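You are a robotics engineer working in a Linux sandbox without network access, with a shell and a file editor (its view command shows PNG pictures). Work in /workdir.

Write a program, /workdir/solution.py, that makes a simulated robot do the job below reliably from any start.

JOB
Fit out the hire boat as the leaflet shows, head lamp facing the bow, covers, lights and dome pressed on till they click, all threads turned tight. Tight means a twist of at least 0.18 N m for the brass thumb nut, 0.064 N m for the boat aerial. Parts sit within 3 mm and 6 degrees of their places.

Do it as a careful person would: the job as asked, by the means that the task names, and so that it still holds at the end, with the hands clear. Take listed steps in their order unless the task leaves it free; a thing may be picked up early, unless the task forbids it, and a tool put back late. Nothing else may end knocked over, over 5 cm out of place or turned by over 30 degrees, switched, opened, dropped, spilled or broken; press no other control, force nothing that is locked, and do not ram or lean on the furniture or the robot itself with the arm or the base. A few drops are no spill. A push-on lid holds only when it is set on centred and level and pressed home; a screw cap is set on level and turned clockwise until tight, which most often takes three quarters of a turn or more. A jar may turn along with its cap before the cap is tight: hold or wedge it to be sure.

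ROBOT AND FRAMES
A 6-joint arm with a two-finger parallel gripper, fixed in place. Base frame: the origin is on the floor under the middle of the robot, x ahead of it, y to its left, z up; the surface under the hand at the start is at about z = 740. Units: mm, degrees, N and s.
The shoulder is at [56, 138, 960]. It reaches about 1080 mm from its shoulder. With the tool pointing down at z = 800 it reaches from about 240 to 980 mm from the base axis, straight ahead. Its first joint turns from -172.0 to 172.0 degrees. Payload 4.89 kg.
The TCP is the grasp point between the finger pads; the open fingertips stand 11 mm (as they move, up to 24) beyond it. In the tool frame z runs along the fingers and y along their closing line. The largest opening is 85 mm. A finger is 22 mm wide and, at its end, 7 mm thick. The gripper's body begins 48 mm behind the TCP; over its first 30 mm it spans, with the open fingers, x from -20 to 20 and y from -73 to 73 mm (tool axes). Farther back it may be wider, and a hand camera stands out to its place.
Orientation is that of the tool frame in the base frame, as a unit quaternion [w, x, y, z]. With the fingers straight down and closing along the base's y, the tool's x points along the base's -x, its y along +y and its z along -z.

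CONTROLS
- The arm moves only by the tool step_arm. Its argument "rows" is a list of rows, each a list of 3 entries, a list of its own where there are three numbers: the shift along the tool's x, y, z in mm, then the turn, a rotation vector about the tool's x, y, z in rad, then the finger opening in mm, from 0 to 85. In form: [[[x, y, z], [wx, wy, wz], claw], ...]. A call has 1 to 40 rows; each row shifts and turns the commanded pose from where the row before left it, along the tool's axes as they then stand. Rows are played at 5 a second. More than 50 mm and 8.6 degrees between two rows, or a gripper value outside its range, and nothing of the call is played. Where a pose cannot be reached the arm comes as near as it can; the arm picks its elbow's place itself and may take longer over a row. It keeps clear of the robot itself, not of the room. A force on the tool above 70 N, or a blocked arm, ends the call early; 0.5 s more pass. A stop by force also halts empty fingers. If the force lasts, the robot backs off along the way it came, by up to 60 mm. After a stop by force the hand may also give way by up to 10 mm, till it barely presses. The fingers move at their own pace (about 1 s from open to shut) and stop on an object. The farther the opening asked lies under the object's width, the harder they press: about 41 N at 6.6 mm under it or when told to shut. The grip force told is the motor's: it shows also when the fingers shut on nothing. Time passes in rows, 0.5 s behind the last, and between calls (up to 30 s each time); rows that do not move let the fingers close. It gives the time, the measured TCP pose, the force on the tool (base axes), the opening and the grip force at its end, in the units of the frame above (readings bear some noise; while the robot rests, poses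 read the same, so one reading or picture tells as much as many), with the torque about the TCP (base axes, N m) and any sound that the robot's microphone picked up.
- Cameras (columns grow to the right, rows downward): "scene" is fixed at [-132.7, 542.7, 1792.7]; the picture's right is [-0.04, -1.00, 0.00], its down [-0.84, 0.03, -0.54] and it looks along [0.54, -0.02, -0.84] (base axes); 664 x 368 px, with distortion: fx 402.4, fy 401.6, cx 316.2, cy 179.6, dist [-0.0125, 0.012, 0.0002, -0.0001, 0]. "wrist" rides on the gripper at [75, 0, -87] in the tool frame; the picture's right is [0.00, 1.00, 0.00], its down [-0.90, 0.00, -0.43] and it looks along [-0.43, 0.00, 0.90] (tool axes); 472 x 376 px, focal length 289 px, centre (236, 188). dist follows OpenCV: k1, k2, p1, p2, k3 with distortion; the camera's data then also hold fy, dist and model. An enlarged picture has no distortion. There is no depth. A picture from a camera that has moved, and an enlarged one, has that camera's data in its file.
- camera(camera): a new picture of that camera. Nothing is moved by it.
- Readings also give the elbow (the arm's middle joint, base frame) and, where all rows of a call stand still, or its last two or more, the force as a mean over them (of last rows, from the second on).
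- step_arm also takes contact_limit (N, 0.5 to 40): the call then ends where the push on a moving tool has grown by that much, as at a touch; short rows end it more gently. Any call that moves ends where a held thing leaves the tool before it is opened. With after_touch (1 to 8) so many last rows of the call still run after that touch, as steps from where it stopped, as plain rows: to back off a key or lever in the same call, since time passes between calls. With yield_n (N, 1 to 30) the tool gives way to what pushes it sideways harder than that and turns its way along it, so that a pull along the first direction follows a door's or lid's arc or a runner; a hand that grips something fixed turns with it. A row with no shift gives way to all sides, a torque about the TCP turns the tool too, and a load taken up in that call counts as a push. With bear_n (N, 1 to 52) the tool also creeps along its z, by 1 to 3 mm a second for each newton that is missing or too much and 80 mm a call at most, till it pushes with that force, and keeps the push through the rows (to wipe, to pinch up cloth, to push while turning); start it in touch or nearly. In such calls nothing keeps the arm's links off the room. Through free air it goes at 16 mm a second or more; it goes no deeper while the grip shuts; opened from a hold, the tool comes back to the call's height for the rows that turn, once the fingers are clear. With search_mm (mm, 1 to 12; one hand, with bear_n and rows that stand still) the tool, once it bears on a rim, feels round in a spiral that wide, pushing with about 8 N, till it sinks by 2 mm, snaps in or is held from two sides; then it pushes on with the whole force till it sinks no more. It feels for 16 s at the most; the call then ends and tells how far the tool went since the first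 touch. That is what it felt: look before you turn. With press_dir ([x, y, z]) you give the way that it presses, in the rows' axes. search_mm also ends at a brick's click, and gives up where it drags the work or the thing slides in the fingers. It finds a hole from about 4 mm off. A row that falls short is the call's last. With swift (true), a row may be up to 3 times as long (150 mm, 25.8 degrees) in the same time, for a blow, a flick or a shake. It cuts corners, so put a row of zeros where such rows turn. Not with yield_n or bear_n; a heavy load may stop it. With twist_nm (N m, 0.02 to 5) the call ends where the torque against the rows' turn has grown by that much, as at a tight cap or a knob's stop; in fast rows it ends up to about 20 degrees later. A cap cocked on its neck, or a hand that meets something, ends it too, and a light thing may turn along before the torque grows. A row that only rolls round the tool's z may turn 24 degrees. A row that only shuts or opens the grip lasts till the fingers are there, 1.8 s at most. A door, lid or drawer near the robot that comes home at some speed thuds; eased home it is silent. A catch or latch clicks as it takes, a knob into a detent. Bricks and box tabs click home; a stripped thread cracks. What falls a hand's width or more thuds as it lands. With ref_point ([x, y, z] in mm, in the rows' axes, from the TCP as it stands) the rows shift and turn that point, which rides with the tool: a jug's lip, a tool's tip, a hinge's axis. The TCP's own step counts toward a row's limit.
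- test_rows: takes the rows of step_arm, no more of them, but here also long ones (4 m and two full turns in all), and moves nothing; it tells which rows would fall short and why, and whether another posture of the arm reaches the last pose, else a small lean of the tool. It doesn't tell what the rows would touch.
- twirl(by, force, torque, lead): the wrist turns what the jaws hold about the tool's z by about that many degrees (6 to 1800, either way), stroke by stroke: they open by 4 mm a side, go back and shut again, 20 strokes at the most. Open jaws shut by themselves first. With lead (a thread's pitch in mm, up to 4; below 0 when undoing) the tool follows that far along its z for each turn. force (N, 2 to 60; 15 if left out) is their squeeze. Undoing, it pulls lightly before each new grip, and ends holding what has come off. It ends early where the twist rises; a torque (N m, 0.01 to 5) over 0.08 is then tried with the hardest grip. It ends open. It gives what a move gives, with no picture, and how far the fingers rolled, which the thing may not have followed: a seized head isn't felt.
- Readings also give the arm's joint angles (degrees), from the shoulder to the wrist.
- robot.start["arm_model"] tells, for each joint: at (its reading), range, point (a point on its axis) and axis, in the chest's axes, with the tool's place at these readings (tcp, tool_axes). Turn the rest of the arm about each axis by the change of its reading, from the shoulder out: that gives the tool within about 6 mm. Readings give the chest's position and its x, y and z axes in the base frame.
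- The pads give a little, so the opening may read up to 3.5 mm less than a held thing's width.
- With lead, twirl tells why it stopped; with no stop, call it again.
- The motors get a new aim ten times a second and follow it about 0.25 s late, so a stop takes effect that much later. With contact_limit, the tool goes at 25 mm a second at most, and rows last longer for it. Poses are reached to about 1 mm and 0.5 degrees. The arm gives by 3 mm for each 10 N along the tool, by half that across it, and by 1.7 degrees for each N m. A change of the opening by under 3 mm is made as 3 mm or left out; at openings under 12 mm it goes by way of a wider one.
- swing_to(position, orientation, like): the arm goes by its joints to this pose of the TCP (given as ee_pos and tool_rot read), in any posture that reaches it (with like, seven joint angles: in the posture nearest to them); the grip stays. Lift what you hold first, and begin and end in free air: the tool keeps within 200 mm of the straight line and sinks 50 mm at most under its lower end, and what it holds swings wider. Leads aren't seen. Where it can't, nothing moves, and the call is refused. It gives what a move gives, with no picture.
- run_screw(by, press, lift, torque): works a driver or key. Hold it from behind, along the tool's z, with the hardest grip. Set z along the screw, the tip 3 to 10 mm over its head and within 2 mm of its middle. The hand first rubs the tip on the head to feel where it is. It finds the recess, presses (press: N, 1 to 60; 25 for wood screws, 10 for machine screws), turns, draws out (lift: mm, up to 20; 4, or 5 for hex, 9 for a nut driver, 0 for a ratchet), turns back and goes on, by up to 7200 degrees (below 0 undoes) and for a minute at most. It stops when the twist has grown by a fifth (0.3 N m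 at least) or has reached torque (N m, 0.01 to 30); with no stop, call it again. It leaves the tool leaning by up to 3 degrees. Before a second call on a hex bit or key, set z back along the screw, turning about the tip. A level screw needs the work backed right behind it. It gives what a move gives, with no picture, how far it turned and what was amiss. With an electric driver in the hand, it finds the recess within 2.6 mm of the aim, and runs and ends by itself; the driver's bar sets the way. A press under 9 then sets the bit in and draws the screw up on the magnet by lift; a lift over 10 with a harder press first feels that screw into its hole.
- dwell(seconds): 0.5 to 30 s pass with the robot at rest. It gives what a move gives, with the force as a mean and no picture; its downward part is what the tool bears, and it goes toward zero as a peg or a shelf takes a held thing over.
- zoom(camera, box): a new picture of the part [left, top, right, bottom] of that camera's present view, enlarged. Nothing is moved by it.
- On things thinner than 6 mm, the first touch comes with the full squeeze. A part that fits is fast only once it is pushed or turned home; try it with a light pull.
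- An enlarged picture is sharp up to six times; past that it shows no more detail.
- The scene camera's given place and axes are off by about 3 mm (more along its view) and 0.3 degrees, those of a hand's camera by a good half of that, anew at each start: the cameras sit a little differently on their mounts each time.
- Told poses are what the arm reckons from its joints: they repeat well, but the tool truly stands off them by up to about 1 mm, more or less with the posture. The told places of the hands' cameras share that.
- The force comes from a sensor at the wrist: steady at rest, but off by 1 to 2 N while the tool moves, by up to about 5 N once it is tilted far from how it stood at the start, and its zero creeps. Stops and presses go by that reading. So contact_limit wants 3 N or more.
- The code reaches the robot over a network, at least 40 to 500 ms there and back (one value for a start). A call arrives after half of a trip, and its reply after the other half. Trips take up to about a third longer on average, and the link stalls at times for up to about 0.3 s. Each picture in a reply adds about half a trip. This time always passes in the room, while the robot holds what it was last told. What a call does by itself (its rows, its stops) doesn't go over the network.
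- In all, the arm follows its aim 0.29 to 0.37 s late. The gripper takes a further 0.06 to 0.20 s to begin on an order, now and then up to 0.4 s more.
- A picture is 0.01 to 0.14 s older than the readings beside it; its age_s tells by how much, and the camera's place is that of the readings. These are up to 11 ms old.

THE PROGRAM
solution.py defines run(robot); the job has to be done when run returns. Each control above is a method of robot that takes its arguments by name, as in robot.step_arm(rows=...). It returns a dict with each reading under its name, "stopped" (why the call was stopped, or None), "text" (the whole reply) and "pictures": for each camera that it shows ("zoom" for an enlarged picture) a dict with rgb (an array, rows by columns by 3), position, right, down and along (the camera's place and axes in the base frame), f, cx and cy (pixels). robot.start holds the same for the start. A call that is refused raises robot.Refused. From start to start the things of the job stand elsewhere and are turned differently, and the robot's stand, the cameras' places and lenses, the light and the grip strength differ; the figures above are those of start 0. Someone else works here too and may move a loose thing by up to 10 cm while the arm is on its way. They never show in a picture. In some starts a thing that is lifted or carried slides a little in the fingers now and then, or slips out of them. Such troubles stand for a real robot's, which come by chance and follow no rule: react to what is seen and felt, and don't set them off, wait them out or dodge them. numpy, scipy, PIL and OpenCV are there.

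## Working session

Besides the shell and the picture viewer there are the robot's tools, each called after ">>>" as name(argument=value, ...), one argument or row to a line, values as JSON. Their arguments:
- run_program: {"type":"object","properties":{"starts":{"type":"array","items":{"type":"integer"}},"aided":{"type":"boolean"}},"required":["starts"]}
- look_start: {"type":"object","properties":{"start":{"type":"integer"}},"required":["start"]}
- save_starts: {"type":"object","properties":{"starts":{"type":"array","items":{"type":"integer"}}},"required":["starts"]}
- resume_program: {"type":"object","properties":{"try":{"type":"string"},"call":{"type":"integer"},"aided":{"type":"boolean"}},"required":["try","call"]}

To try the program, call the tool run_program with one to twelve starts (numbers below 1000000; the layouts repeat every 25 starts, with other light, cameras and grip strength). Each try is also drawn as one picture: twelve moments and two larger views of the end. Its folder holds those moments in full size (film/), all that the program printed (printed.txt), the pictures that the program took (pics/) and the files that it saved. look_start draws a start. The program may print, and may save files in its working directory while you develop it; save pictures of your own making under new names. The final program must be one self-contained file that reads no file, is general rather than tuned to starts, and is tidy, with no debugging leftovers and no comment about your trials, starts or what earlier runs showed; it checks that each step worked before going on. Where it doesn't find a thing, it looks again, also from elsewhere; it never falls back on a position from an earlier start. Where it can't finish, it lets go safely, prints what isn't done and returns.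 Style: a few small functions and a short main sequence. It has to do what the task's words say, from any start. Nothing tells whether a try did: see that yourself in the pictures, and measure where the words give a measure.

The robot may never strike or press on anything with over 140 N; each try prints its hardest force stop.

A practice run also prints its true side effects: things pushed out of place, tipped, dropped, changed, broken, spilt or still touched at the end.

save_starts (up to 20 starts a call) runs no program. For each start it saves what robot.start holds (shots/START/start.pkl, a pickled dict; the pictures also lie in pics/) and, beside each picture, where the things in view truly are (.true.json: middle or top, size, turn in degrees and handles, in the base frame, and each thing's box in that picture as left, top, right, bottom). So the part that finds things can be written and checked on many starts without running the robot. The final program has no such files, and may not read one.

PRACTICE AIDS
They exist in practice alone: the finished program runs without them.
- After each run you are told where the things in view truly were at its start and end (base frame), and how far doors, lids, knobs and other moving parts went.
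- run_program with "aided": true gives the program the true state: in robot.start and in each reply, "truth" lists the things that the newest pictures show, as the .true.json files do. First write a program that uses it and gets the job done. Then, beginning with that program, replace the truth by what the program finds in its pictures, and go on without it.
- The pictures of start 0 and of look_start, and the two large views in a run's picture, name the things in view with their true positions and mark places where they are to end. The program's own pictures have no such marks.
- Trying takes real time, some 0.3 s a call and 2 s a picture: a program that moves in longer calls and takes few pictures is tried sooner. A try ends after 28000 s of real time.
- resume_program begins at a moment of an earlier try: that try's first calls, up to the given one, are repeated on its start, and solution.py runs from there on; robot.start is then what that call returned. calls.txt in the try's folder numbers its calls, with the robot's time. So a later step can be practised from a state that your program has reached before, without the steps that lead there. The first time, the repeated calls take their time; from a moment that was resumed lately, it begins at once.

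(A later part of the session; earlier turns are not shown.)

View /workdir/tmp/m.png

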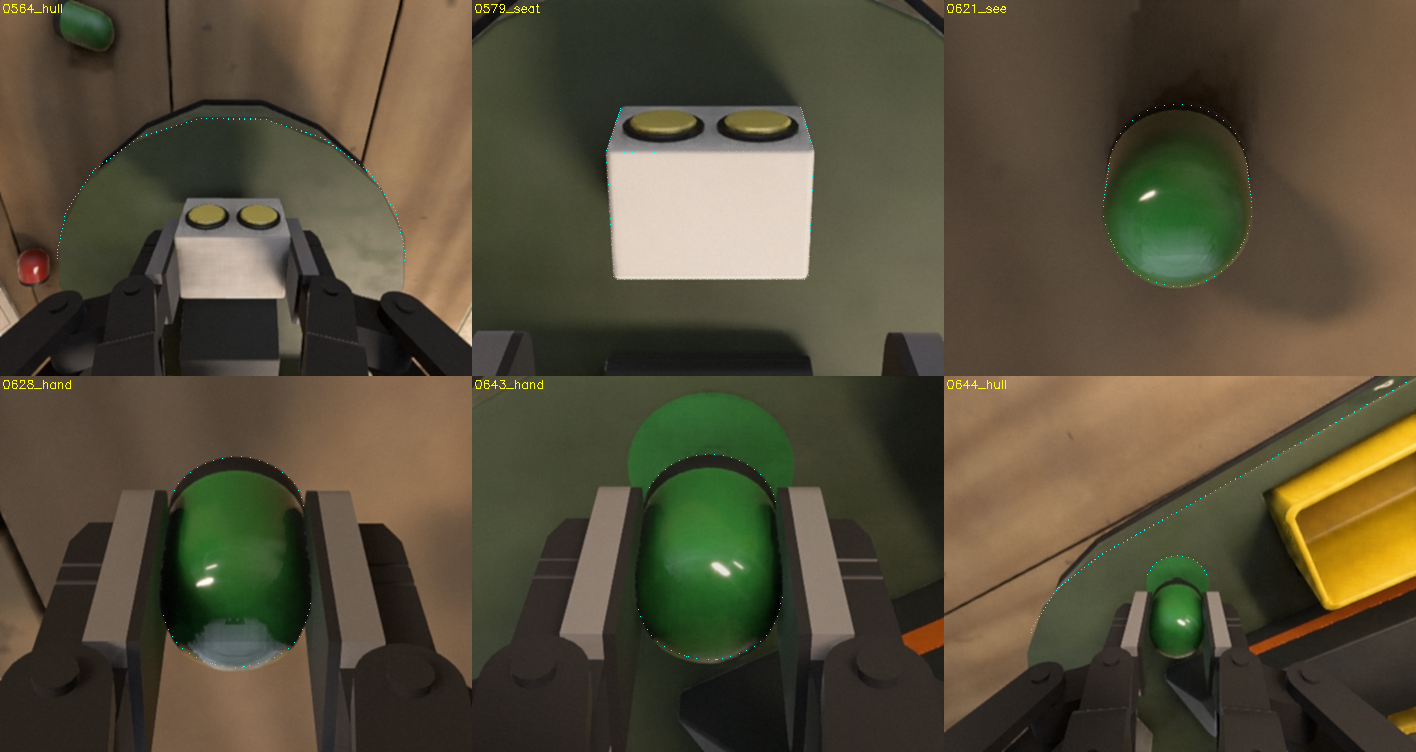

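```bash
cd /workdir && ls && wc -l src/*.py dbg.py lib.py mfit.py && cat src/head.py src/a_geom.py src/b_models.py
```

```text
base0.py
build.sh
c1.py
c2.py
c3.py
c4.py
c5.py
c6.py
c7.py
dbg.py
dev.py
e1.py
e2.py
e3.py
e4.py
ed.py
lg.sh
lib.py
m1.py
m2.py
m3.py
m4.py
m5.py
m6.py
meas.py
mfit.py
mk.sh
mont.py
p1.py
pics
runs
shots
solution.py
src
start0
t1.py
t2.py
tmp
  169 src/a_geom.py
  122 src/b_models.py
   52 src/c_hand.py
  222 src/d_see.py
  138 src/e_arm.py
  152 src/f_world.py
  182 src/g_plan.py
  237 src/h_work.py
   13 src/head.py
   99 dbg.py
   32 lib.py
   53 mfit.py
 1471 total
import collections
import functools
import itertools
import math
import re

import cv2
import numpy as np
from numpy.linalg import inv, norm
from scipy.spatial import ConvexHull
from scipy.spatial.transform import Rotation


# ---------------------------------------------------------------- geometry

FAR = 25.0


def pose(rotation=np.eye(3), position=(0, 0, 0)):
    T = np.eye(4)
    T[:3, :3], T[:3, 3] = rotation, position
    return T


def shift(x, y, z):
    return pose(position=(x, y, z))


def turn(axis, degrees):
    i, j = {"x": (1, 2), "y": (2, 0), "z": (0, 1)}[axis]
    c, s = math.cos(math.radians(degrees)), math.sin(math.radians(degrees))
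    T = np.eye(4)
    T[i, i], T[i, j], T[j, i], T[j, j] = c, -s, s, c
    return T


def nudge(d):
    """Pose from a shift in mm and a rotation vector in degrees."""
    return pose(cv2.Rodrigues(np.radians(np.array(d[3:], float)))[0], d[:3])


def between(A, B):
    """The nudge that leads from pose A to pose B, in A's axes."""
    D = inv(A) @ B
    return np.r_[D[:3, 3], Rotation.from_matrix(D[:3, :3]).as_rotvec(degrees=True)]


def about(point, rotation):
    return shift(*point) @ rotation @ shift(*-np.asarray(point))


def moved(T, points):
    return np.asarray(points, float) @ T[:3, :3].T + T[:3, 3]


def heading(vector):
    return math.degrees(math.atan2(vector[1], vector[0]))


def wrap(degrees):
    return (degrees + 180) % 360 - 180


def rect(x, y, length, width, z):
    return np.array([(x + i * length / 2, y + j * width / 2, z) for i, j in ((1, 1), (-1, 1), (-1, -1), (1, -1))])


def ring(x, y, radius, z, sides=36):
    a = (np.arange(sides) + 0.5) * 2 * np.pi / sides
    return np.c_[x + radius * np.cos(a), y + radius * np.sin(a), np.full(sides, z)]


def box(x, y, length, width, z0, z1):
    return np.r_[rect(x, y, length, width, z0), rect(x, y, length, width, z1)]


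def lathe(x, y, *profile, sides=36):
    return np.vstack([ring(x, y, radius, z, sides) for radius, z in profile])


def within(points, low, high):
    return points[((points > low) & (points < high)).all(1)]


class Solid:
    """The convex hull of some points."""

    def __init__(self, points):
        self.corners = np.asarray(points, float)
        self.hull = ConvexHull(self.corners)
        self.planes = np.unique(self.hull.equations.round(5), axis=0)
        self.low, self.high = self.corners.min(0), self.corners.max(0)
        self.middle = (self.low + self.high) / 2
        self.radius = norm(self.corners - self.middle, axis=1).max()

    def heights(self, points):
        return points @ self.planes[:, :3].T + self.planes[:, 3]

    def edges(self):
        """Rows of both ends and the normals of the two faces that meet there."""
        normals = self.hull.equations[:, :3]
        return [(*self.corners[np.delete(self.hull.simplices[i], k)], normals[i], normals[j])
                for i, neighbours in enumerate(self.hull.neighbors) for k, j in enumerate(neighbours)
                if j > i and normals[i] @ normals[j] < 0.9999]


class Shape:
    """A union of convex solids with flat marks on it, and points along all its edges."""

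    def __init__(self, solids, marks=(), spacing=1.5):
        self.solids = [Solid(points) for points in solids]
        self.corners = np.vstack(solids)
        self.low, self.high = self.corners.min(0), self.corners.max(0)
        self.middle = (self.low + self.high) / 2
        self.radius = norm(self.corners - self.middle, axis=1).max()
        edges = [edge for solid in self.solids for edge in solid.edges()]
        for loop in marks:
            normal = np.cross(loop[1] - loop[0], loop[2] - loop[1])
            edges += [(a, b, normal / norm(normal), normal / norm(normal)) for a, b in zip(loop, np.roll(loop, -1, 0))]
        a, b, left, right = np.array(edges).transpose(1, 0, 2)
        length = norm(b - a, axis=1)
        count = np.maximum(1, np.round(length / spacing)).astype(int)
        edge = np.repeat(np.arange(len(a)), count)
        along = np.concatenate([(np.arange(n) + 0.5) / n for n in count])
        self.points = a[edge] + (b - a)[edge] * along[:, None]
        self.tangents, self.left, self.right = ((b - a) / length[:, None])[edge], left[edge], right[edge]
        bend = (self.left * self.right).sum(1)
        self.sharp = (bend < 0.6) | (bend > 0.99999)
        self.sparse = self.points[np.unique(np.round(self.points / 3), axis=0, return_index=True)[1]]

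    def skin(self, count):
        """Points spread evenly over the outer surface, and their normals."""
        faces = np.vstack([solid.corners[solid.hull.simplices] for solid in self.solids])
        normals = np.vstack([solid.hull.equations[:, :3] for solid in self.solids])
        area = norm(np.cross(faces[:, 1] - faces[:, 0], faces[:, 2] - faces[:, 0]), axis=1)
        face = np.searchsorted(np.cumsum(area), (np.arange(count) + 0.5) / count * area.sum())
        a, b = (np.arange(1, count + 1) * ratio % 1 for ratio in (0.754878, 0.56984))
        a, b = np.where(a + b > 1, (1 - a, 1 - b), (a, b))
        points = np.einsum("kn,nkj->nj", [1 - a - b, a, b], faces[face])
        outer = np.all([solid.heights(points).max(1) > -0.1 for solid in self.solids], 0)
        return points[outer], normals[face][outer]

    def blocks(self, points, eye, margin=0.0):
        """Which of the points are hidden from the eye by this shape, grown by the margin."""
        hidden = np.zeros(len(points), bool)
        rays = points - eye
        rays = rays / norm(rays, axis=1)[:, None]
        for solid in self.solids:
            sight = solid.middle - eye
            near = np.flatnonzero(~hidden & (sight @ sight - (rays @ sight) ** 2 < (solid.radius + abs(margin)) ** 2))
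            if len(near):
                heights = solid.heights(points[near]) - margin
                rate = solid.heights(eye) - margin - heights + 1e-9
                cross = -heights / rate
                hidden[near] = np.where(rate < 0, cross, 0).max(1) < np.where(rate > 0, cross, 1).min(1)
        return hidden

    def distance(self, points):
        """How near the nearest of the points comes (FAR at the most, below 0 inside)."""
        points, nearest = within(points, self.low - FAR, self.high + FAR), FAR
        for solid in self.solids if len(points) else ():
            near = within(points, solid.low - FAR, solid.high + FAR)
            if len(near):
                nearest = min(nearest, solid.heights(near).max(1).min())
        return nearest

    def edges_seen(self, eye):
        """Points and tangents of the outline, creases and marks as seen from the eye."""
        rays = eye - self.points
        left, right = (rays * self.left).sum(1) > 0, (rays * self.right).sum(1) > 0
        chosen = np.flatnonzero((left != right) | (left & self.sharp))
        if len(self.solids) > 1:
            chosen = chosen[~self.blocks(self.points[chosen], eye, -0.2)]
        return self.points[chosen], self.tangents[chosen]


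def gap(a, A, b, B):
    """The clearance between shape a at pose A and shape b at pose B."""
    if norm(moved(A, a.middle) - moved(B, b.middle)) > a.radius + b.radius + FAR:
        return FAR
    D = inv(B) @ A
    return min(b.distance(moved(D, a.sparse)), a.distance(moved(inv(D), b.sparse)))
# ---------------------------------------------------------------- the kit

BENCH, DECK = 740.0, 85.0
BOW = [(115 + 110 * math.cos(a), 105 * math.sin(a)) for a in np.radians(np.linspace(-90, 90, 12))]
OUTLINE = np.array([(x, y, 0) for x, y in [(-225, -105), *BOW, (-225, 105)]])


def peg(x, y, radius, z0, z1, chamfer):
    return lathe(x, y, (radius, z0), (radius, z1 - chamfer), (radius - chamfer, z1), sides=24)


def prism(outline, z0, z1):
    return np.r_[outline + (0, 0, z0), outline + (0, 0, z1)]


FITTINGS = [*(peg(x, 0, 3, -1, 90, 1.2) for x in (55, -115)),
            *(peg(-178, y, 19.1, -1, 8, 1.5) for y in (-68, 68)),
            *(peg(90, y, 4.6, -1, 11, 1.3) for y in (-72, 72)),
            np.r_[box(178, 0, 11.8, 11.8, -1, 10.2), rect(178, 0, 8.8, 8.8, 11.7)],
            peg(-207, 0, 3, -1, 14, 1.2)]
HULL_TOP = Shape([prism(OUTLINE, -0.3, 0), *FITTINGS],
                 [*(rect(-30, y, 128.4, 48.4, 0) for y in (-69, 69)),
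                  *(rect(x, 0, 71.2, 37.2, 0) for x in (8, -68)),
                  rect(-147, 0, 37.2, 27.2, 0), rect(83, 0, 27.2, 37.2, 0),
                  *(ring(90, y, 16, 0) for y in (-72, 72))], spacing=2.5)
HULL = Shape([prism(OUTLINE, -20, 0), prism(OUTLINE * 1.03, -40, -12), prism(OUTLINE * (1, 0.95, 1), -DECK, -30),
              box(-230, 0, 30, 180, -DECK, -35), *FITTINGS], spacing=4)
LEAN = shift(0, 0, 5) @ turn("x", 60)
LEAFLET = Shape([np.r_[moved(LEAN, rect(0, 153, 426, 306, 0)), rect(0, 100, 426, 204, 0)]], spacing=4)


# Bounds of log(red / green), log(blue / green) and log(brightness).
COLOURS = {"wood": ((0.12, -0.44, 0), (0.3, -0.18, 9)), "olive": ((-0.2, -0.48, 0), (0.05, -0.17, 9)),
           "light": ((-0.09, -0.19, 4.55), (0.15, 0.14, 9)), "dark": ((-0.09, -0.18, 0), (0.16, 0.12, 5.1)),
           "metal": ((-0.09, -0.19, 0), (0.16, 0.14, 9)), "brass": ((0.06, -3, 0), (0.46, -0.47, 9)),
           "yellow": ((0.06, -4, 0), (0.48, -0.7, 9)), "orange": ((0.42, -3, 0), (1, -0.38, 9)),
           "red": ((0.5, -0.38, 0), (3, 0.2, 9)), "purple": ((0.14, 0.08, 0), (0.9, 2, 9)),
           "blue": ((-2, 0.14, 0), (0.04, 2, 9)), "green": ((-3, -2, 0), (-0.22, 0, 9)), "any": ((-9, -9, 0), (9, 9, 9))}


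class Kind:
    """A sort of thing: its shape (z up and x forward when mounted), colours, symmetry and grips.

    inlay is a second colour and the regions that have it. period is the turn about z after which
    the thing looks the same, 0 for a round one. A hold is the bearing of the fingers' closing line
    from y, a point in axes turned by that, and the width there. bulk is the room that the thing
    takes, where that isn't its shape.
    """

    def __init__(self, name, shape, colour, inlay=(), period=180, holds=(), rest=np.eye(4), bulk=None):
        self.name, self.shape, self.colour, self.period, self.holds, self.rest = name, shape, colour, period, holds, rest
        self.bulk = bulk or shape
        self.skin, self.normals = shape.skin(500)
        self.paint = np.full(len(self.skin), colour, object)
        for region in inlay[1:]:
            self.paint[Solid(region).heights(self.skin).max(1) < 0] = inlay[0]

    def resting(self, rotation):
        """The pose in which it lies flat on z = 0, turned about so, with its middle over the origin."""
        planes = Solid(moved(rotation, self.shape.corners - self.shape.middle)).planes
        *normal, depth = min(planes[planes[:, 2] < -0.5], key=lambda plane: plane[3] / plane[2])
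        flat = pose(Rotation.align_vectors([(0, 0, -1)], [normal])[0].as_matrix()) @ rotation
        return shift(0, 0, -depth) @ flat @ shift(*-self.shape.middle)


def side_light(colour):
    body = lathe(0, 0, (11.5, 0), (11.5, 19), (10.2, 24.5), (7, 28), (3, 29), sides=24)
    return Kind(colour + " light", Shape([body], [ring(0, 0, 4.65, 0)[::-1]]), colour,
                ("dark", box(0, 0, 30, 30, 1.5, 5.5)), 0, [(0, (0, 0, 16), 23)], turn("y", 90))


BOAT = Kind("hull", HULL_TOP, "olive", period=360, bulk=HULL)
CARD = Kind("leaflet", Shape([moved(LEAN, box(0, 153, 426, 306, -1, 0)), box(0, 105, 426, 198, 0, 1)],
                             [moved(LEAN, rect(0, 153, 412, 294, 0))], 4), "light", period=360)
PACK = Kind("power pack", Shape([box(0, 0, 70, 36, 0, 46)], [rect(0, 0, 50.4, 26.4, 46)]),
            "blue", ("light", box(0, 0, 50.4, 26.4, 45, 47)), 180,
            [*((0, (x, 0, 37), 36) for x in (0, -18, 18)), (90, (0, 0, 37), 70)])
CONTROLLER = Kind("speed controller", Shape([box(0, 0, 26, 36, 0, 33.6), box(0, 0, 23.7, 32, 33, 40.3)]), "purple", (), 180,
                  [(0, (0, 0, 32), 36), (90, (0, 0, 32), 26)])
RECEIVER = Kind("radio receiver", Shape([box(0, 0, 36, 26, 0, 40)], [rect(0, 0, 26, 18.7, 40)]),
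                "orange", ("dark", box(0, 0, 26, 18.7, 39, 41)), 180, [(0, (0, 0, 33), 26), (90, (0, 0, 33), 36)])
MOTOR = Kind("drive motor", Shape([lathe(0, 0, (14, 0), (14, 41), (13.4, 44.7)), lathe(0, 0, (4, 44), (4, 48), sides=24)]),
             "dark", ("any", box(0, 0, 30, 30, -1, 41)), 0, [(0, (0, 0, 42), 28)])
COVER = Kind("motor cover", Shape([lathe(0, 0, (23.05, 0), (23.05, 37.1), (20.5, 40))], [ring(0, 0, 23.05, 37.1)]),
             "light", (), 0, [(0, (0, 0, 26), 46)])
COWL = Kind("cowl", Shape([np.r_[box(5, 0, 300, 54, 0, 9), rect(-5.5, 0, 279, 54, 32)], peg(-126, 0, 4.6, 31, 42, 1.3)],
                          [ring(x, 0, 4.1, 32) for x in (85, -85)], 2), "dark", (), 360, [(0, (x, 0, 19), 54) for x in (-10, -25, 10)])
HANDLE = Kind("handle", Shape([box(0, 0, 196, 24, 32, 42), *(lathe(x, 0, (10.7, 0), (10.7, 33), sides=24) for x in (-85, 85))],
                              [rect(0, 0, 100, 24, 42), *(ring(x, 0, 4.4, 42) for x in (-85, 85))]),
              "dark", ("metal", box(-75, 0, 50, 30, -1, 43), box(75, 0, 50, 30, -1, 43)), 180,
              [(0, (x, 0, 37), 24) for x in (-10, -25, 15)])
NUT = Kind("thumb nut", Shape([lathe(0, 0, (14.5, 4), (14.5, 17)), lathe(0, 0, (8, 0), (8, 5))], [ring(0, 0, 3.25, 17)]),
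           "brass", (), 0, [(0, (0, 0, 16), 29.3)])
AERIAL = Kind("aerial", Shape([lathe(0, 0, (12.1, 0), (11.9, 16), (9.2, 20.7), sides=24),
                               lathe(0, 0, (9.2, 20), (8.9, 69), (3.6, 82), sides=24),
                               lathe(0, 0, (3.6, 80), (3.2, 147), sides=12),
                               lathe(0, 0, (3.2, 146), (4.4, 150), (4.4, 153), (2.4, 155), sides=12)]),
              "dark", ("any", box(0, 0, 30, 30, -1, 20.5)), 0, [(0, (0, 0, 112), 8), (0, (0, 0, 45), 18)])
HOPPER = Kind("hopper", Shape([np.r_[rect(0, 0, 120.5, 43, 0), rect(0, 0, 129.4, 49.4, 55)]], [rect(0, 0, 124.4, 44.4, 55)]),
              "yellow", (), 180, [*((0, (0, y, 47), 2.9) for y in (-23, 23)), (0, (0, 0, 47), 49.4),
                                  *((90, (0, y, 47), 2.9) for y in (-63, 63))],
              bulk=Shape([*(np.r_[rect(0, 20.3 * n, 120.5, 2.5, 0), rect(0, 23.5 * n, 129.4, 2.5, 55)] for n in (-1, 1)),
                          *(np.r_[rect(59 * n, 0, 2.5, 43, 0), rect(63.5 * n, 0, 2.5, 49.4, 55)] for n in (-1, 1)),
                          box(0, 0, 120.5, 43, 0, 2.5)]))
LAMP = Kind("head lamp", Shape([box(0, 0, 29.1, 41.8, 0, 30.6)]), "light", (), 180, [(0, (0, 0, 21), 42)])
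LENSES = Shape([moved(shift(0, y, 17) @ turn("y", 90), lathe(0, 0, (9, 14.5), (9, 15.2), sides=24)) for y in (-10, 10)])
GREEN, RED = side_light("green"), side_light("red")
DOME = Kind("dome", Shape([lathe(0, 0, (18, 0), (18, 15), (16, 20), (11, 23), (4, 24))]), "light", (), 0, [(0, (0, 0, 15), 36)])

# The leaflet's steps: the part, its seat on the hull, how far above the seat it first engages, and how it is fixed.
Step = collections.namedtuple("Step", "kind seat entry click twist", defaults=(False, 0))
STEPS = [Step(PACK, (8, 0, -22), 22), Step(PACK, (-68, 0, -22), 22),
         Step(CONTROLLER, (83, 0, -16), 16), Step(RECEIVER, (-147, 0, -16), 16),
         Step(MOTOR, (-178, 68, -16), 24), Step(MOTOR, (-178, -68, -16), 24),
         Step(COVER, (-178, 68, 0), 32, click=True), Step(COVER, (-178, -68, 0), 32, click=True),
         Step(COWL, (-30, 0, 0), 90), Step(HANDLE, (-30, 0, 32.5), 58),
         Step(NUT, (55, 0, 74.5), 16, twist=0.18), Step(NUT, (-115, 0, 74.5), 16, twist=0.18),
         Step(AERIAL, (-207, 0, 0), 14, twist=0.064),
         Step(HOPPER, (-30, 69, -25), 25), Step(HOPPER, (-30, -69, -25), 25),
         Step(LAMP, (178, 0, 0), 12, click=True),
         Step(GREEN, (90, -72, 0), 11, click=True), Step(RED, (90, 72, 0), 11, click=True),
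         Step(DOME, (-156, 0, 32.5), 10, click=True)]
```

```bash
cd /workdir && cat src/c_hand.py src/d_see.py src/e_arm.py
```

```text
# ---------------------------------------------------------------- the robot's body

DOWN = turn("y", 180)
CAMERA = shift(75.1, 0, -87.9) @ turn("y", -25.47) @ turn("z", 90)
JOINT_RANGE = np.array([(-168, 168), (-90, 108), (10, 145), (-62, 268), (-165, 165), (-173, 173)])
FOREARM = Shape([lathe(0, 7, (58, -58), (58, 58), (42, 392), sides=10),
                 moved(shift(0, 0, 392) @ turn("x", -90), lathe(0, 0, (44, -45), (44, 180), sides=10))], spacing=10)
WRIST = Shape([moved(turn("y", 90), lathe(0, 0, (44, -58), (44, 145), sides=10))], spacing=10)


def fingertip(opening):
    """How far the fingertips stand beyond the TCP."""
    return math.sqrt(57.5 ** 2 - (opening / 2 - 5.5) ** 2) - 33


@functools.lru_cache(None)
def hand(opening):
    """The gripper and its camera in the tool frame, at an opening in whole mm."""
    tip, gap = fingertip(opening), opening / 2
    elbow = 64 + 0.13 * opening
    finger = np.r_[rect(0, gap + 3.7, 22, 7.4, tip), box(0, gap + 7.5, 22, 15, tip - 38, tip - 11)]
    links = np.r_[rect(0, gap + 9, 24, 18, tip - 38), box(0, gap + 16, 40, 32, tip - 60, tip - 47),
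                  box(0, elbow / 2 + 5, 40, elbow - 10, -100, -70)]
    return Shape([finger, finger * (1, -1, 1), links, links * (1, -1, 1), box(0, 0, 40, 84, -105, -48),
                  lathe(0, 0, (40, -300), (40, -100), (28, -75), sides=10), box(-42, 0, 26, 32, -125, -78),
                  np.r_[moved(CAMERA, box(0, 0, 30, 28, -28, -6)), box(38, 0, 2, 20, -122, -108)]], spacing=5)


def arm_frames(q):
    """Poses of forearm, wrist and tool at the joint angles."""
    forearm = shift(60, 0, 960) @ turn("z", q[0]) @ turn("y", q[1]) @ shift(0, 0, 425) @ turn("y", q[2])
    wrist = forearm @ shift(0, 134, 392) @ turn("y", -q[3])
    return forearm, wrist, wrist @ shift(100, 0, 0) @ turn("x", 90 - q[4]) @ DOWN @ shift(0, 0, 242) @ turn("z", q[5])


def joints_for(tool, slack=0):
    """Elbow-up joint angles for a tool pose, or None where it is out of reach."""
    centre = tool[:3, 3] - 242 * tool[:3, 2] - (60, 0, 960)
    if norm(centre[:2]) < 200:
        return None
    base = heading(centre) - math.degrees(math.asin(134 / norm(centre[:2])))
    (x, _, z), axis = moved(turn("z", -base), [centre, tool[:3, 2]])
    pitch = math.atan2(-axis[0], -axis[2])
    x, z = x - 100 * math.cos(pitch), z + 100 * math.sin(pitch)
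    cosine = (x * x + z * z - 425 ** 2 - 392 ** 2) / (2 * 425 * 392)
    if abs(cosine) > 1:
        return None
    elbow = math.acos(cosine)
    shoulder = math.atan2(x, z) - math.atan2(392 * math.sin(elbow), 425 + 392 * cosine)
    q = np.r_[base, np.degrees([shoulder, elbow, shoulder + elbow - pitch, math.acos(np.clip(axis[1], -1, 1))]), 0]
    q[5] = heading(arm_frames(q)[2][:3, :3].T @ tool[:3, 0])
    return q if np.all((q > JOINT_RANGE[:, 0] - slack) & (q < JOINT_RANGE[:, 1] + slack)) else None
# ---------------------------------------------------------------- pictures

HALO = np.array([step for step in itertools.product((-0.5, 0, 0.5), repeat=3) if any(step)])


class View:
    """One picture, the camera's pose, and the bodies on the robot that may hide things in it."""

    def __init__(self, picture, correction=np.eye(4), screens=()):
        axes = np.array([picture[k] for k in ("right", "down", "along")]).T
        self.told = pose(Rotation.from_matrix(axes).as_matrix(), picture["position"])
        self.tool, self.camera = self.told @ inv(CAMERA), self.told @ correction
        self.eye = self.camera[:3, 3]
        self.focal, self.centre = picture["f"], np.array([picture["cx"], picture["cy"]]) - 0.5
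        self.rgb = np.asarray(picture["rgb"], np.float32)
        self.size = np.array(self.rgb.shape[1::-1])
        self.smooth = cv2.GaussianBlur(np.sqrt(self.rgb + 10) * 20, (0, 0), 0.9)
        self.screens, self.margin, self.colours = [(shape, self.tool @ T) for shape, T in screens], 0.7, {}

    def tints(self):
        """Each pixel's values as COLOURS bounds them, with the cast taken out by the bench's wood."""
        red, green, blue = np.log(cv2.GaussianBlur(self.rgb, (0, 0), 0.6) + 8).transpose(2, 0, 1)
        tints = np.dstack([red - green, blue - green, np.maximum(np.maximum(red, green), blue)])
        wood = within(tints[::4, ::4].reshape(-1, 3), (0.09, -0.48, 4.3), (0.35, -0.16, 9))
        if len(wood) > 500:
            tints[..., :2] -= np.median(wood[:, :2], 0) - np.float32((0.2, -0.3))
        return tints

    def colour(self, name):
        """For each pixel, how well it has that colour (0 to 1)."""
        if name not in self.colours:
            low, high = np.float32(COLOURS[name])
            margin = np.minimum(self.tints - low, high - self.tints) / np.float32((0.06, 0.08, 0.4))
            self.colours[name] = np.clip(margin.min(2) + 0.5, 0, 1)
        return self.colours[name]

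    def lines(self):
        """For eight directions, how clear an edge runs that way at each pixel (0 to 1)."""
        dx, dy = (cv2.Sobel(self.smooth, cv2.CV_32F, *order, scale=0.25) for order in ((1, 0), (0, 1)))
        xx, yy, xy = (dx * dx).sum(2), (dy * dy).sum(2), (dx * dy).sum(2)
        return [np.clip(((yy - xx) * math.cos(a) - 2 * xy * math.sin(a)) / (xx + yy + 200), 0, 1) ** 2
                for a in np.arange(8) * math.pi / 4]

    def index(self, pixels):
        """Row and column of the picture's nearest pixel, for each of them."""
        return tuple(np.clip(pixels[..., k] + 0.5, 0, self.size[k] - 1).astype(int) for k in (1, 0))

    def project(self, points):
        local = (np.asarray(points, float) - self.eye) @ self.camera[:3, :3]
        return local[..., :2] / np.maximum(local[..., 2:], 1) * self.focal + self.centre

    def on_plane(self, pixels, z):
        pixels = np.asarray(pixels, float)
        rays = np.concatenate([(pixels - self.centre) / self.focal, np.ones_like(pixels[..., :1])], -1) @ self.camera[:3, :3].T
        return self.eye + rays * (z - self.eye[2]) / np.minimum(rays[..., 2:], -1e-3)

    def shows(self, points, others):
        """Which of the points lie in the picture with nothing known in front of them."""
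        pixels = self.project(points)
        seen = ((pixels > 3) & (pixels < self.size - 4)).all(1)
        for shape, T in [*self.screens, *others]:
            if seen.any():
                back = inv(T)
                seen[seen] = ~shape.blocks(moved(back, points[seen]), moved(back, self.eye), self.margin)
        return seen

    def edges(self, shape, T, others, most=500):
        """The shape's visible edge points, their pixels, the normals there and the mm per pixel."""
        points, tangents = shape.edges_seen(moved(inv(T), self.eye))
        seen = np.flatnonzero(self.shows(moved(T, points), others))
        seen = seen[::len(seen) // most + 1]
        points, tangents = points[seen], tangents[seen]
        pixels = self.project(moved(T, points))
        along = self.project(moved(T, points + 0.1 * tangents)) - pixels
        normals = along[:, ::-1] * (-1, 1) / (norm(along, axis=1)[:, None] + 1e-9)
        return points, pixels, normals, (moved(T, points) - self.eye) @ self.camera[:3, 2] / self.focal

    def steps(self, pixels, normals, reach):
        """Offsets along the normals, and how clear a step in colour lies at each (0 to 1)."""
        offsets = np.arange(-math.ceil(reach) - 1.5, math.ceil(reach) + 1.6, 0.5)
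        grid = (pixels[:, None] + normals[:, None] * offsets[:, None]).astype(np.float32)
        profile = cv2.remap(self.smooth, grid[..., 0], grid[..., 1], cv2.INTER_CUBIC, borderMode=cv2.BORDER_REPLICATE)
        slope = ((profile[:, 4:] - profile[:, :-4]) ** 2).sum(2)
        peaks = slope[:, 1:-1] * ((slope[:, 1:-1] >= slope[:, 2:]) & (slope[:, 1:-1] > slope[:, :-2]))
        return offsets[3:-3], peaks / (peaks + 120)


def fit(shape, views, place, spread, reaches, others=()):
    """The parameters x with which place(x, view) lays the shape's edges on the pictures' edges.

    spread gives each parameter's uncertainty beforehand, reaches the search widths in mm.
    """
    x, prior = np.zeros(len(spread)), np.diag(1 / np.square(spread))
    for reach in reaches:
        found = []
        for view in views:
            points, pixels, normals, scale = view.edges(shape, place(x, view), others)
            if len(points) >= 8:
                slopes = [((view.project(moved(place(x + d, view), points)) - pixels) * normals).sum(1) / 0.01
                          for d in np.eye(len(x)) * 0.01]
                span = np.clip(reach / np.median(scale), 2.5, 45)
                found.append((np.array(slopes).T, span, *view.steps(pixels, normals, span)))
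        step = np.zeros(len(x))
        for share in (0.55, 0.4, 0.3, 0.22) if found else ():
            stiffness, pull = prior.copy(), -prior @ x
            for slopes, span, offsets, strength in found:
                width = max(span * share, 0.7)
                votes = strength * np.exp(-0.5 * ((offsets - (slopes @ step)[:, None]) / width) ** 2)
                weight = min(1, 80 / len(votes)) / width ** 2 / (votes.sum(1) + 0.3)
                stiffness += slopes.T @ (slopes * (weight * votes.sum(1))[:, None])
                pull += slopes.T @ (weight * (votes @ offsets))
            step = np.linalg.solve(stiffness, pull)
        x += step
    return x


def support(shape, T, view, others=()):
    """The share of the shape's visible edges that the picture bears out."""
    _, pixels, normals, scale = view.edges(shape, T, others)
    if len(pixels) < 8:
        return 0.0
    offsets, strength = view.steps(pixels, normals, max(1.2, 0.6 / np.median(scale)) + 0.5)
    return (strength * (abs(offsets) <= np.maximum(1.2, 0.6 / scale)[:, None])).max(1).mean()


def spill(kind, T, view):
    """How much of the thing's main colour lies in a band just outside its outline (0 to 1)."""
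    covered = np.zeros(view.size[::-1], np.uint8)
    for solid in kind.bulk.solids:
        cv2.fillConvexPoly(covered, cv2.convexHull(view.project(moved(T, solid.corners)).round().astype(np.int32)), 1)
    width = max(2, round(max(1.5, kind.shape.radius / 40) * view.focal / norm(moved(T, kind.shape.middle) - view.eye)))
    near, far = (cv2.dilate(covered, np.ones((2 * n + 1,) * 2)) for n in (width // 2, 2 * width))
    return cv2.mean(view.colour(kind.colour), far - near)[0]


def likeness(kind, T, views, others=()):
    """How well the pictures show such a thing at that pose (0 to 1), and the best share of it in view."""
    points, normals = moved(T, kind.skin), kind.normals @ T[:3, :3].T
    total = weights = best = 0
    for view in views:
        rays = view.eye - points
        facing = np.maximum((rays * normals).sum(1) / norm(rays, axis=1), 0) ** 2
        seen = view.shows(points, others) * facing
        share = seen.sum() / facing.sum()
        if share > 0.15:
            pixels = view.index(view.project(points))
            agreement = sum((view.colour(name)[pixels] * seen)[kind.paint == name].sum() for name in set(kind.paint))
            total += share ** 2 * support(kind.shape, T, view, others) * agreement / seen.sum() * (1 - spill(kind, T, view))
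            weights, best = weights + share ** 2, max(best, share)
    return total / max(weights, 0.3), best


def uncovered(view, z, others):
    """The pixels in which nothing known hides the plane at height z."""
    pixels = np.stack(np.meshgrid(*(np.arange(1.5, n, 4) for n in view.size)), -1)
    seen = view.shows(view.on_plane(pixels.reshape(-1, 2), z), others).reshape(pixels.shape[:2])
    return cv2.resize(seen.astype(np.float32), view.size, interpolation=cv2.INTER_NEAREST)


def hint(kind, T, spots, view, free, lines):
    """For the thing at pose T moved to each of the spots, how well edges, colours and surround agree."""
    def sample(points):
        pixels = view.project(spots[:, None] + points)
        return pixels, view.index(pixels), free[view.index(pixels)] * ((pixels > 0) & (pixels < view.size)).all(2)

    def mean(values, seen):
        return (values * seen).mean(1) / (0.7 * seen.mean(1) + 0.3)
    rim, tangents = kind.shape.edges_seen(moved(inv(T), (0, 0, 5000)))
    pixels, index, seen = sample(moved(T, rim[::len(rim) // 40 + 1]))
    way = tangents[::len(rim) // 40 + 1] @ T[:3, :3].T @ view.camera[:3, :3]
    way = way[:, :2] - (pixels - view.centre) / view.focal * way[:, 2:]
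    edges = mean(lines[(np.round(np.arctan2(way[..., 1], way[..., 0]) * 8 / np.pi).astype(int) % 8, *index)], seen)
    upper = np.flatnonzero((kind.paint != "any") & ((kind.normals @ T[2, :3] > 0.3) | (kind.paint == kind.colour)))
    upper = upper[::len(upper) // 30 + 1]
    _, index, seen = sample(moved(T, kind.skin[upper]))
    colours = mean(sum(view.colour(name)[index] * (kind.paint[upper] == name) for name in set(kind.paint)), seen)
    halo = moved(T, kind.shape.middle + (kind.shape.high - kind.shape.low + 20) * HALO)
    _, index, seen = sample(halo[abs(halo[:, 2] - moved(T, kind.shape.middle)[2]) < 1])
    return edges * colours * np.minimum(3 - 3 * mean(view.colour(kind.colour)[index], seen), 1)


def guesses(kind, rest, view, area, size, free, count):
    """Poses in the area (a frame on the plane it rests on) that colours and edges hint at, best first."""
    width, length = sorted(np.ptp(moved(rest, kind.shape.corners)[:, :2], axis=0))
    step = max(2.5, length / 40)
    spots = moved(area, np.stack(np.meshgrid(*(np.arange(-n / 2, n / 2, step) for n in size), [0]), -1).reshape(-1, 3))
    pixel = (view.on_plane(view.centre, area[2, 3]) - view.eye) @ view.camera[:3, 2] / view.focal
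    nearby = cv2.blur(view.colour(kind.colour) * free, (max(3, round(width / pixel)),) * 2)
    pixels = view.project(spots + moved(rest, kind.skin[kind.paint == kind.colour].mean(0)))
    spots = spots[((pixels > 0) & (pixels < view.size)).all(1) & (nearby[view.index(pixels)] > 0.14)]
    if not len(spots):
        return []
    lines = np.array([cv2.dilate(line, np.ones((max(2, round(step / pixel)),) * 2)) for line in view.lines])
    yaws = np.arange(0, max(kind.period if rest[2, 2] > 0.9 else 360, 1), math.degrees(2.4 * step / length))
    scores = np.array([hint(kind, turn("z", yaw) @ rest, spots, view, free, lines) for yaw in yaws])
    best, found = scores.max(0), []
    while len(found) < count and best.max() > 0.06:
        k = best.argmax()
        found.append(shift(*spots[k]) @ turn("z", yaws[scores[:, k].argmax()]) @ rest)
        best[norm(spots - spots[k], axis=1) < max(15, 0.5 * width)] = 0
    return found


def settle(kind, T, views, others=(), reaches=(8, 5, 3)):
    """The pose, slid and turned on the plane that the thing rests on, that fits the pictures best."""
    centre = moved(T, kind.shape.middle)
    round_ = kind.period == 0 and abs(T[2, 2]) > 0.9

    def place(x, _=None):
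        return shift(x[0], x[1], 0) @ about(centre, turn("z", 0 if round_ else x[2])) @ T
    return place(fit(kind.shape, views, place, (20, 20, 30), reaches, others))


def match(kind, T, views, others):
    """The likeness and pose of the thing settled near T, or turned end for end where that differs."""
    centre, reach = moved(T, kind.shape.middle), max(5, kind.shape.radius / 10)
    ways = (0, 180) if kind.period == 360 or abs(T[2, 2]) < 0.9 else (0,)
    poses = [settle(kind, about(centre, turn("z", way)) @ T, views, others, reach * np.array((1.3, 1, 0.7, 0.4)))
             for way in ways]
    return max(((likeness(kind, T, views, others)[0], T) for T in poses), key=lambda match: match[0])
# ---------------------------------------------------------------- moving

class Trouble(Exception):
    """A step did not work out; it may be tried again."""


class Arm:
    """The robot's calls, with its latest readings."""

    def __init__(self, robot):
        self.robot, self.opening, self.correction, self.clicked = robot, 85, np.eye(4), False
        self.held = self.hold = self.in_hand = None
        self.note(robot.start)
        self.lens = robot.camera(camera="wrist")["pictures"]["wrist"]

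    def note(self, reply):
        """Take in a reply's readings; returns why the call was stopped, or None."""
        self.tool = pose(Rotation.from_quat(reply["tool_rot"], scalar_first=True).as_matrix(), reply["ee_pos"])
        self.joints, self.width, self.moving = np.delete(reply["joint angles"], 2), reply["gripper_width"], True
        self.clicked |= bool(re.search("heard:.*(snap|click)", reply.get("text", "")))
        if self.held and ("left the tool" in (reply.get("stopped") or "") or self.width < 0.45 * self.hold.width):
            self.held.last_seen, self.held = np.r_[self.tool[:2, 3], BENCH], None
            raise Trouble("it slipped out of the fingers")
        return reply.get("stopped")

    def load(self):
        return [(self.held.shape, self.in_hand)] if self.held else []

    def follow(self, poses, pace=48, **options):
        """Go through the poses, by pace mm a row at the most; returns why the arm was stopped, or None."""
        rows, last = [], self.tool
        for target in poses:
            d = between(last, target)
            count = max(1, math.ceil(max(norm(d[:3]) / pace, norm(d[3:]) / 8.4)))
            for k in range(count):
                step = between(nudge(d * k / count), nudge(d * (k + 1) / count))
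                rows.append([step[:3].tolist(), np.radians(step[3:]).tolist(), float(self.opening)])
            last = target
        stops = (self.note(self.robot.step_arm(rows=rows[k:k + 40], **options)) for k in range(0, len(rows), 40))
        return next(filter(None, stops), None)

    def grip(self, opening):
        self.opening = float(np.clip(opening, 0, 85))
        self.follow([self.tool] * 2)

    def bear(self, force, **options):
        """Push straight down with that force."""
        self.follow([self.tool] * 5, bear_n=force, press_dir=(-self.tool[2, :3]).tolist(), **options)

    def rest(self):
        if self.moving:
            self.note(self.robot.dwell(seconds=0.5))
        self.moving = False

    def look(self, at=None, size=0):
        """A wrist picture, enlarged around a ball of that radius at that point if one is given."""
        self.rest()
        screens = [(hand(round(self.width)), np.eye(4))]
        if at is not None:
            lens = self.lens
            full = np.array(np.shape(lens["rgb"])[1::-1])
            local = moved(inv(self.tool @ CAMERA @ self.correction), at)
            half = full / 2 * np.clip(size * lens["f"] / max(local[2], 1) / (full.min() / 2), 1 / 6, 1)
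            if half[0] < 0.4 * full[0]:
                centre = np.clip(local[:2] / local[2] * lens["f"] + (lens["cx"], lens["cy"]), half, full - half)
                reply = self.robot.zoom(camera="wrist", box=np.r_[centre - half, centre + half].round().astype(int).tolist())
                return View(reply["pictures"]["zoom"], self.correction, screens)
        return View(self.robot.camera(camera="wrist")["pictures"]["wrist"], self.correction, screens)


def clearance(world, q, opening, load=(), ignore=()):
    """How far arm, hand and load stay from the bench and all known things at the joint angles."""
    forearm, wrist, tool = arm_frames(q)
    bodies = [(hand(round(opening)), tool), (WRIST, wrist), (FOREARM, forearm)]
    nearest = min(moved(T, shape.corners)[:, 2].min() for shape, T in bodies) - BENCH
    bodies += [(shape, tool @ T) for shape, T in load]
    return min([nearest, FAR] + [gap(*body, *thing) for body in bodies for thing in world.bodies(ignore)])


def joint_path(stops):
    """Joint angles from stop to stop, each a row's length or less from the one before."""
    path = []
    for a, b in zip(stops, stops[1:]):
        tools = [arm_frames(a + (b - a) * s)[2] for s in np.linspace(0, 1, 9)]
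        steps = [between(A, B) for A, B in zip(tools, tools[1:])]
        count = math.ceil(8 * max(max(norm(d[:3]) / 45, norm(d[3:]) / 8) for d in steps) - 0.01)
        path += [a + (b - a) * (k + 1) / count for k in range(count)]
    return path


def ascent(q, bodies, height):
    """Joint angles from q straight up till the bodies on the tool are above the height, drawn in as reach needs."""
    tool, stops = arm_frames(q)[2], [q]
    rise = height - min(moved(tool @ T, shape.corners)[:, 2].min() for shape, T in bodies)
    inward = np.array([60, 0]) - tool[:2, 3]
    for z in np.linspace(0, rise, math.ceil(max(rise, 0) / 43) + 1)[1:]:
        options = (joints_for(shift(*inward * share, z) @ tool, 3) for share in np.arange(0, 0.5, 0.02))
        stops += itertools.islice((option for option in options if option is not None), 1)
    return stops


def route(arm, world, goal):
    """Joint angles of a free way to the goal that passes over the things on the bench, or None."""
    start, load = arm.joints, arm.load()
    bodies = [(hand(round(arm.width)), np.eye(4)), *load]
    ends = min(clearance(world, q, arm.width, load) for q in (start, goal))
    near = norm(arm_frames(goal)[2][:3, 3] - arm.tool[:3, 3]) < 70
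    for needed, height in itertools.product((12, 4), (0,) * bool(near) + (185, 260, 340)):
        path = joint_path(ascent(start, bodies, BENCH + height) + ascent(goal, bodies, BENCH + height)[::-1])
        checks = path + [(a + b) / 2 for a, b in zip([start] + path, path)]
        if all(clearance(world, q, arm.width, load) > min(needed, ends - 2) for q in checks):
            return path
    return None


def travel(arm, world, tool):
    goal = joints_for(tool, 2)
    path = None if goal is None else route(arm, world, goal)
    if path is None:
        raise Trouble("no free way")
    if arm.follow([arm_frames(q)[2] for q in path]):
        raise Trouble("stopped on the way")


def go_look(arm, world, target, distance, lean=0, ignore=()):
    """Bring the camera to see the target from about that distance and lean from the vertical."""
    options = []
    for tilt, bearing, scale in itertools.product((0, 12, 24, 36, 48), range(0, 360, 20), (1, 0.8)):
        camera = shift(*target) @ turn("z", bearing) @ turn("x", 180 + tilt) @ shift(0, 0, -distance * scale) @ turn("x", -8)
        tool = camera @ inv(CAMERA)
        q = joints_for(tool)
        if q is not None:
            options.append((abs(tilt - lean) + 0.06 * abs(q - arm.joints).max() + 60 * (1 - scale), q, tool, camera[:3, 3]))
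    for _, q, tool, eye in sorted(options, key=lambda option: option[0]):
        hidden = any(shape.blocks(moved(inv(T), [target]), moved(inv(T), eye))[0] for shape, T in world.bodies(ignore))
        if not hidden and tool[2, 3] > BENCH + 190 and clearance(world, q, arm.width, arm.load()) > 20 and route(arm, world, q):
            return travel(arm, world, tool)
    raise Trouble("no place to look from")
```

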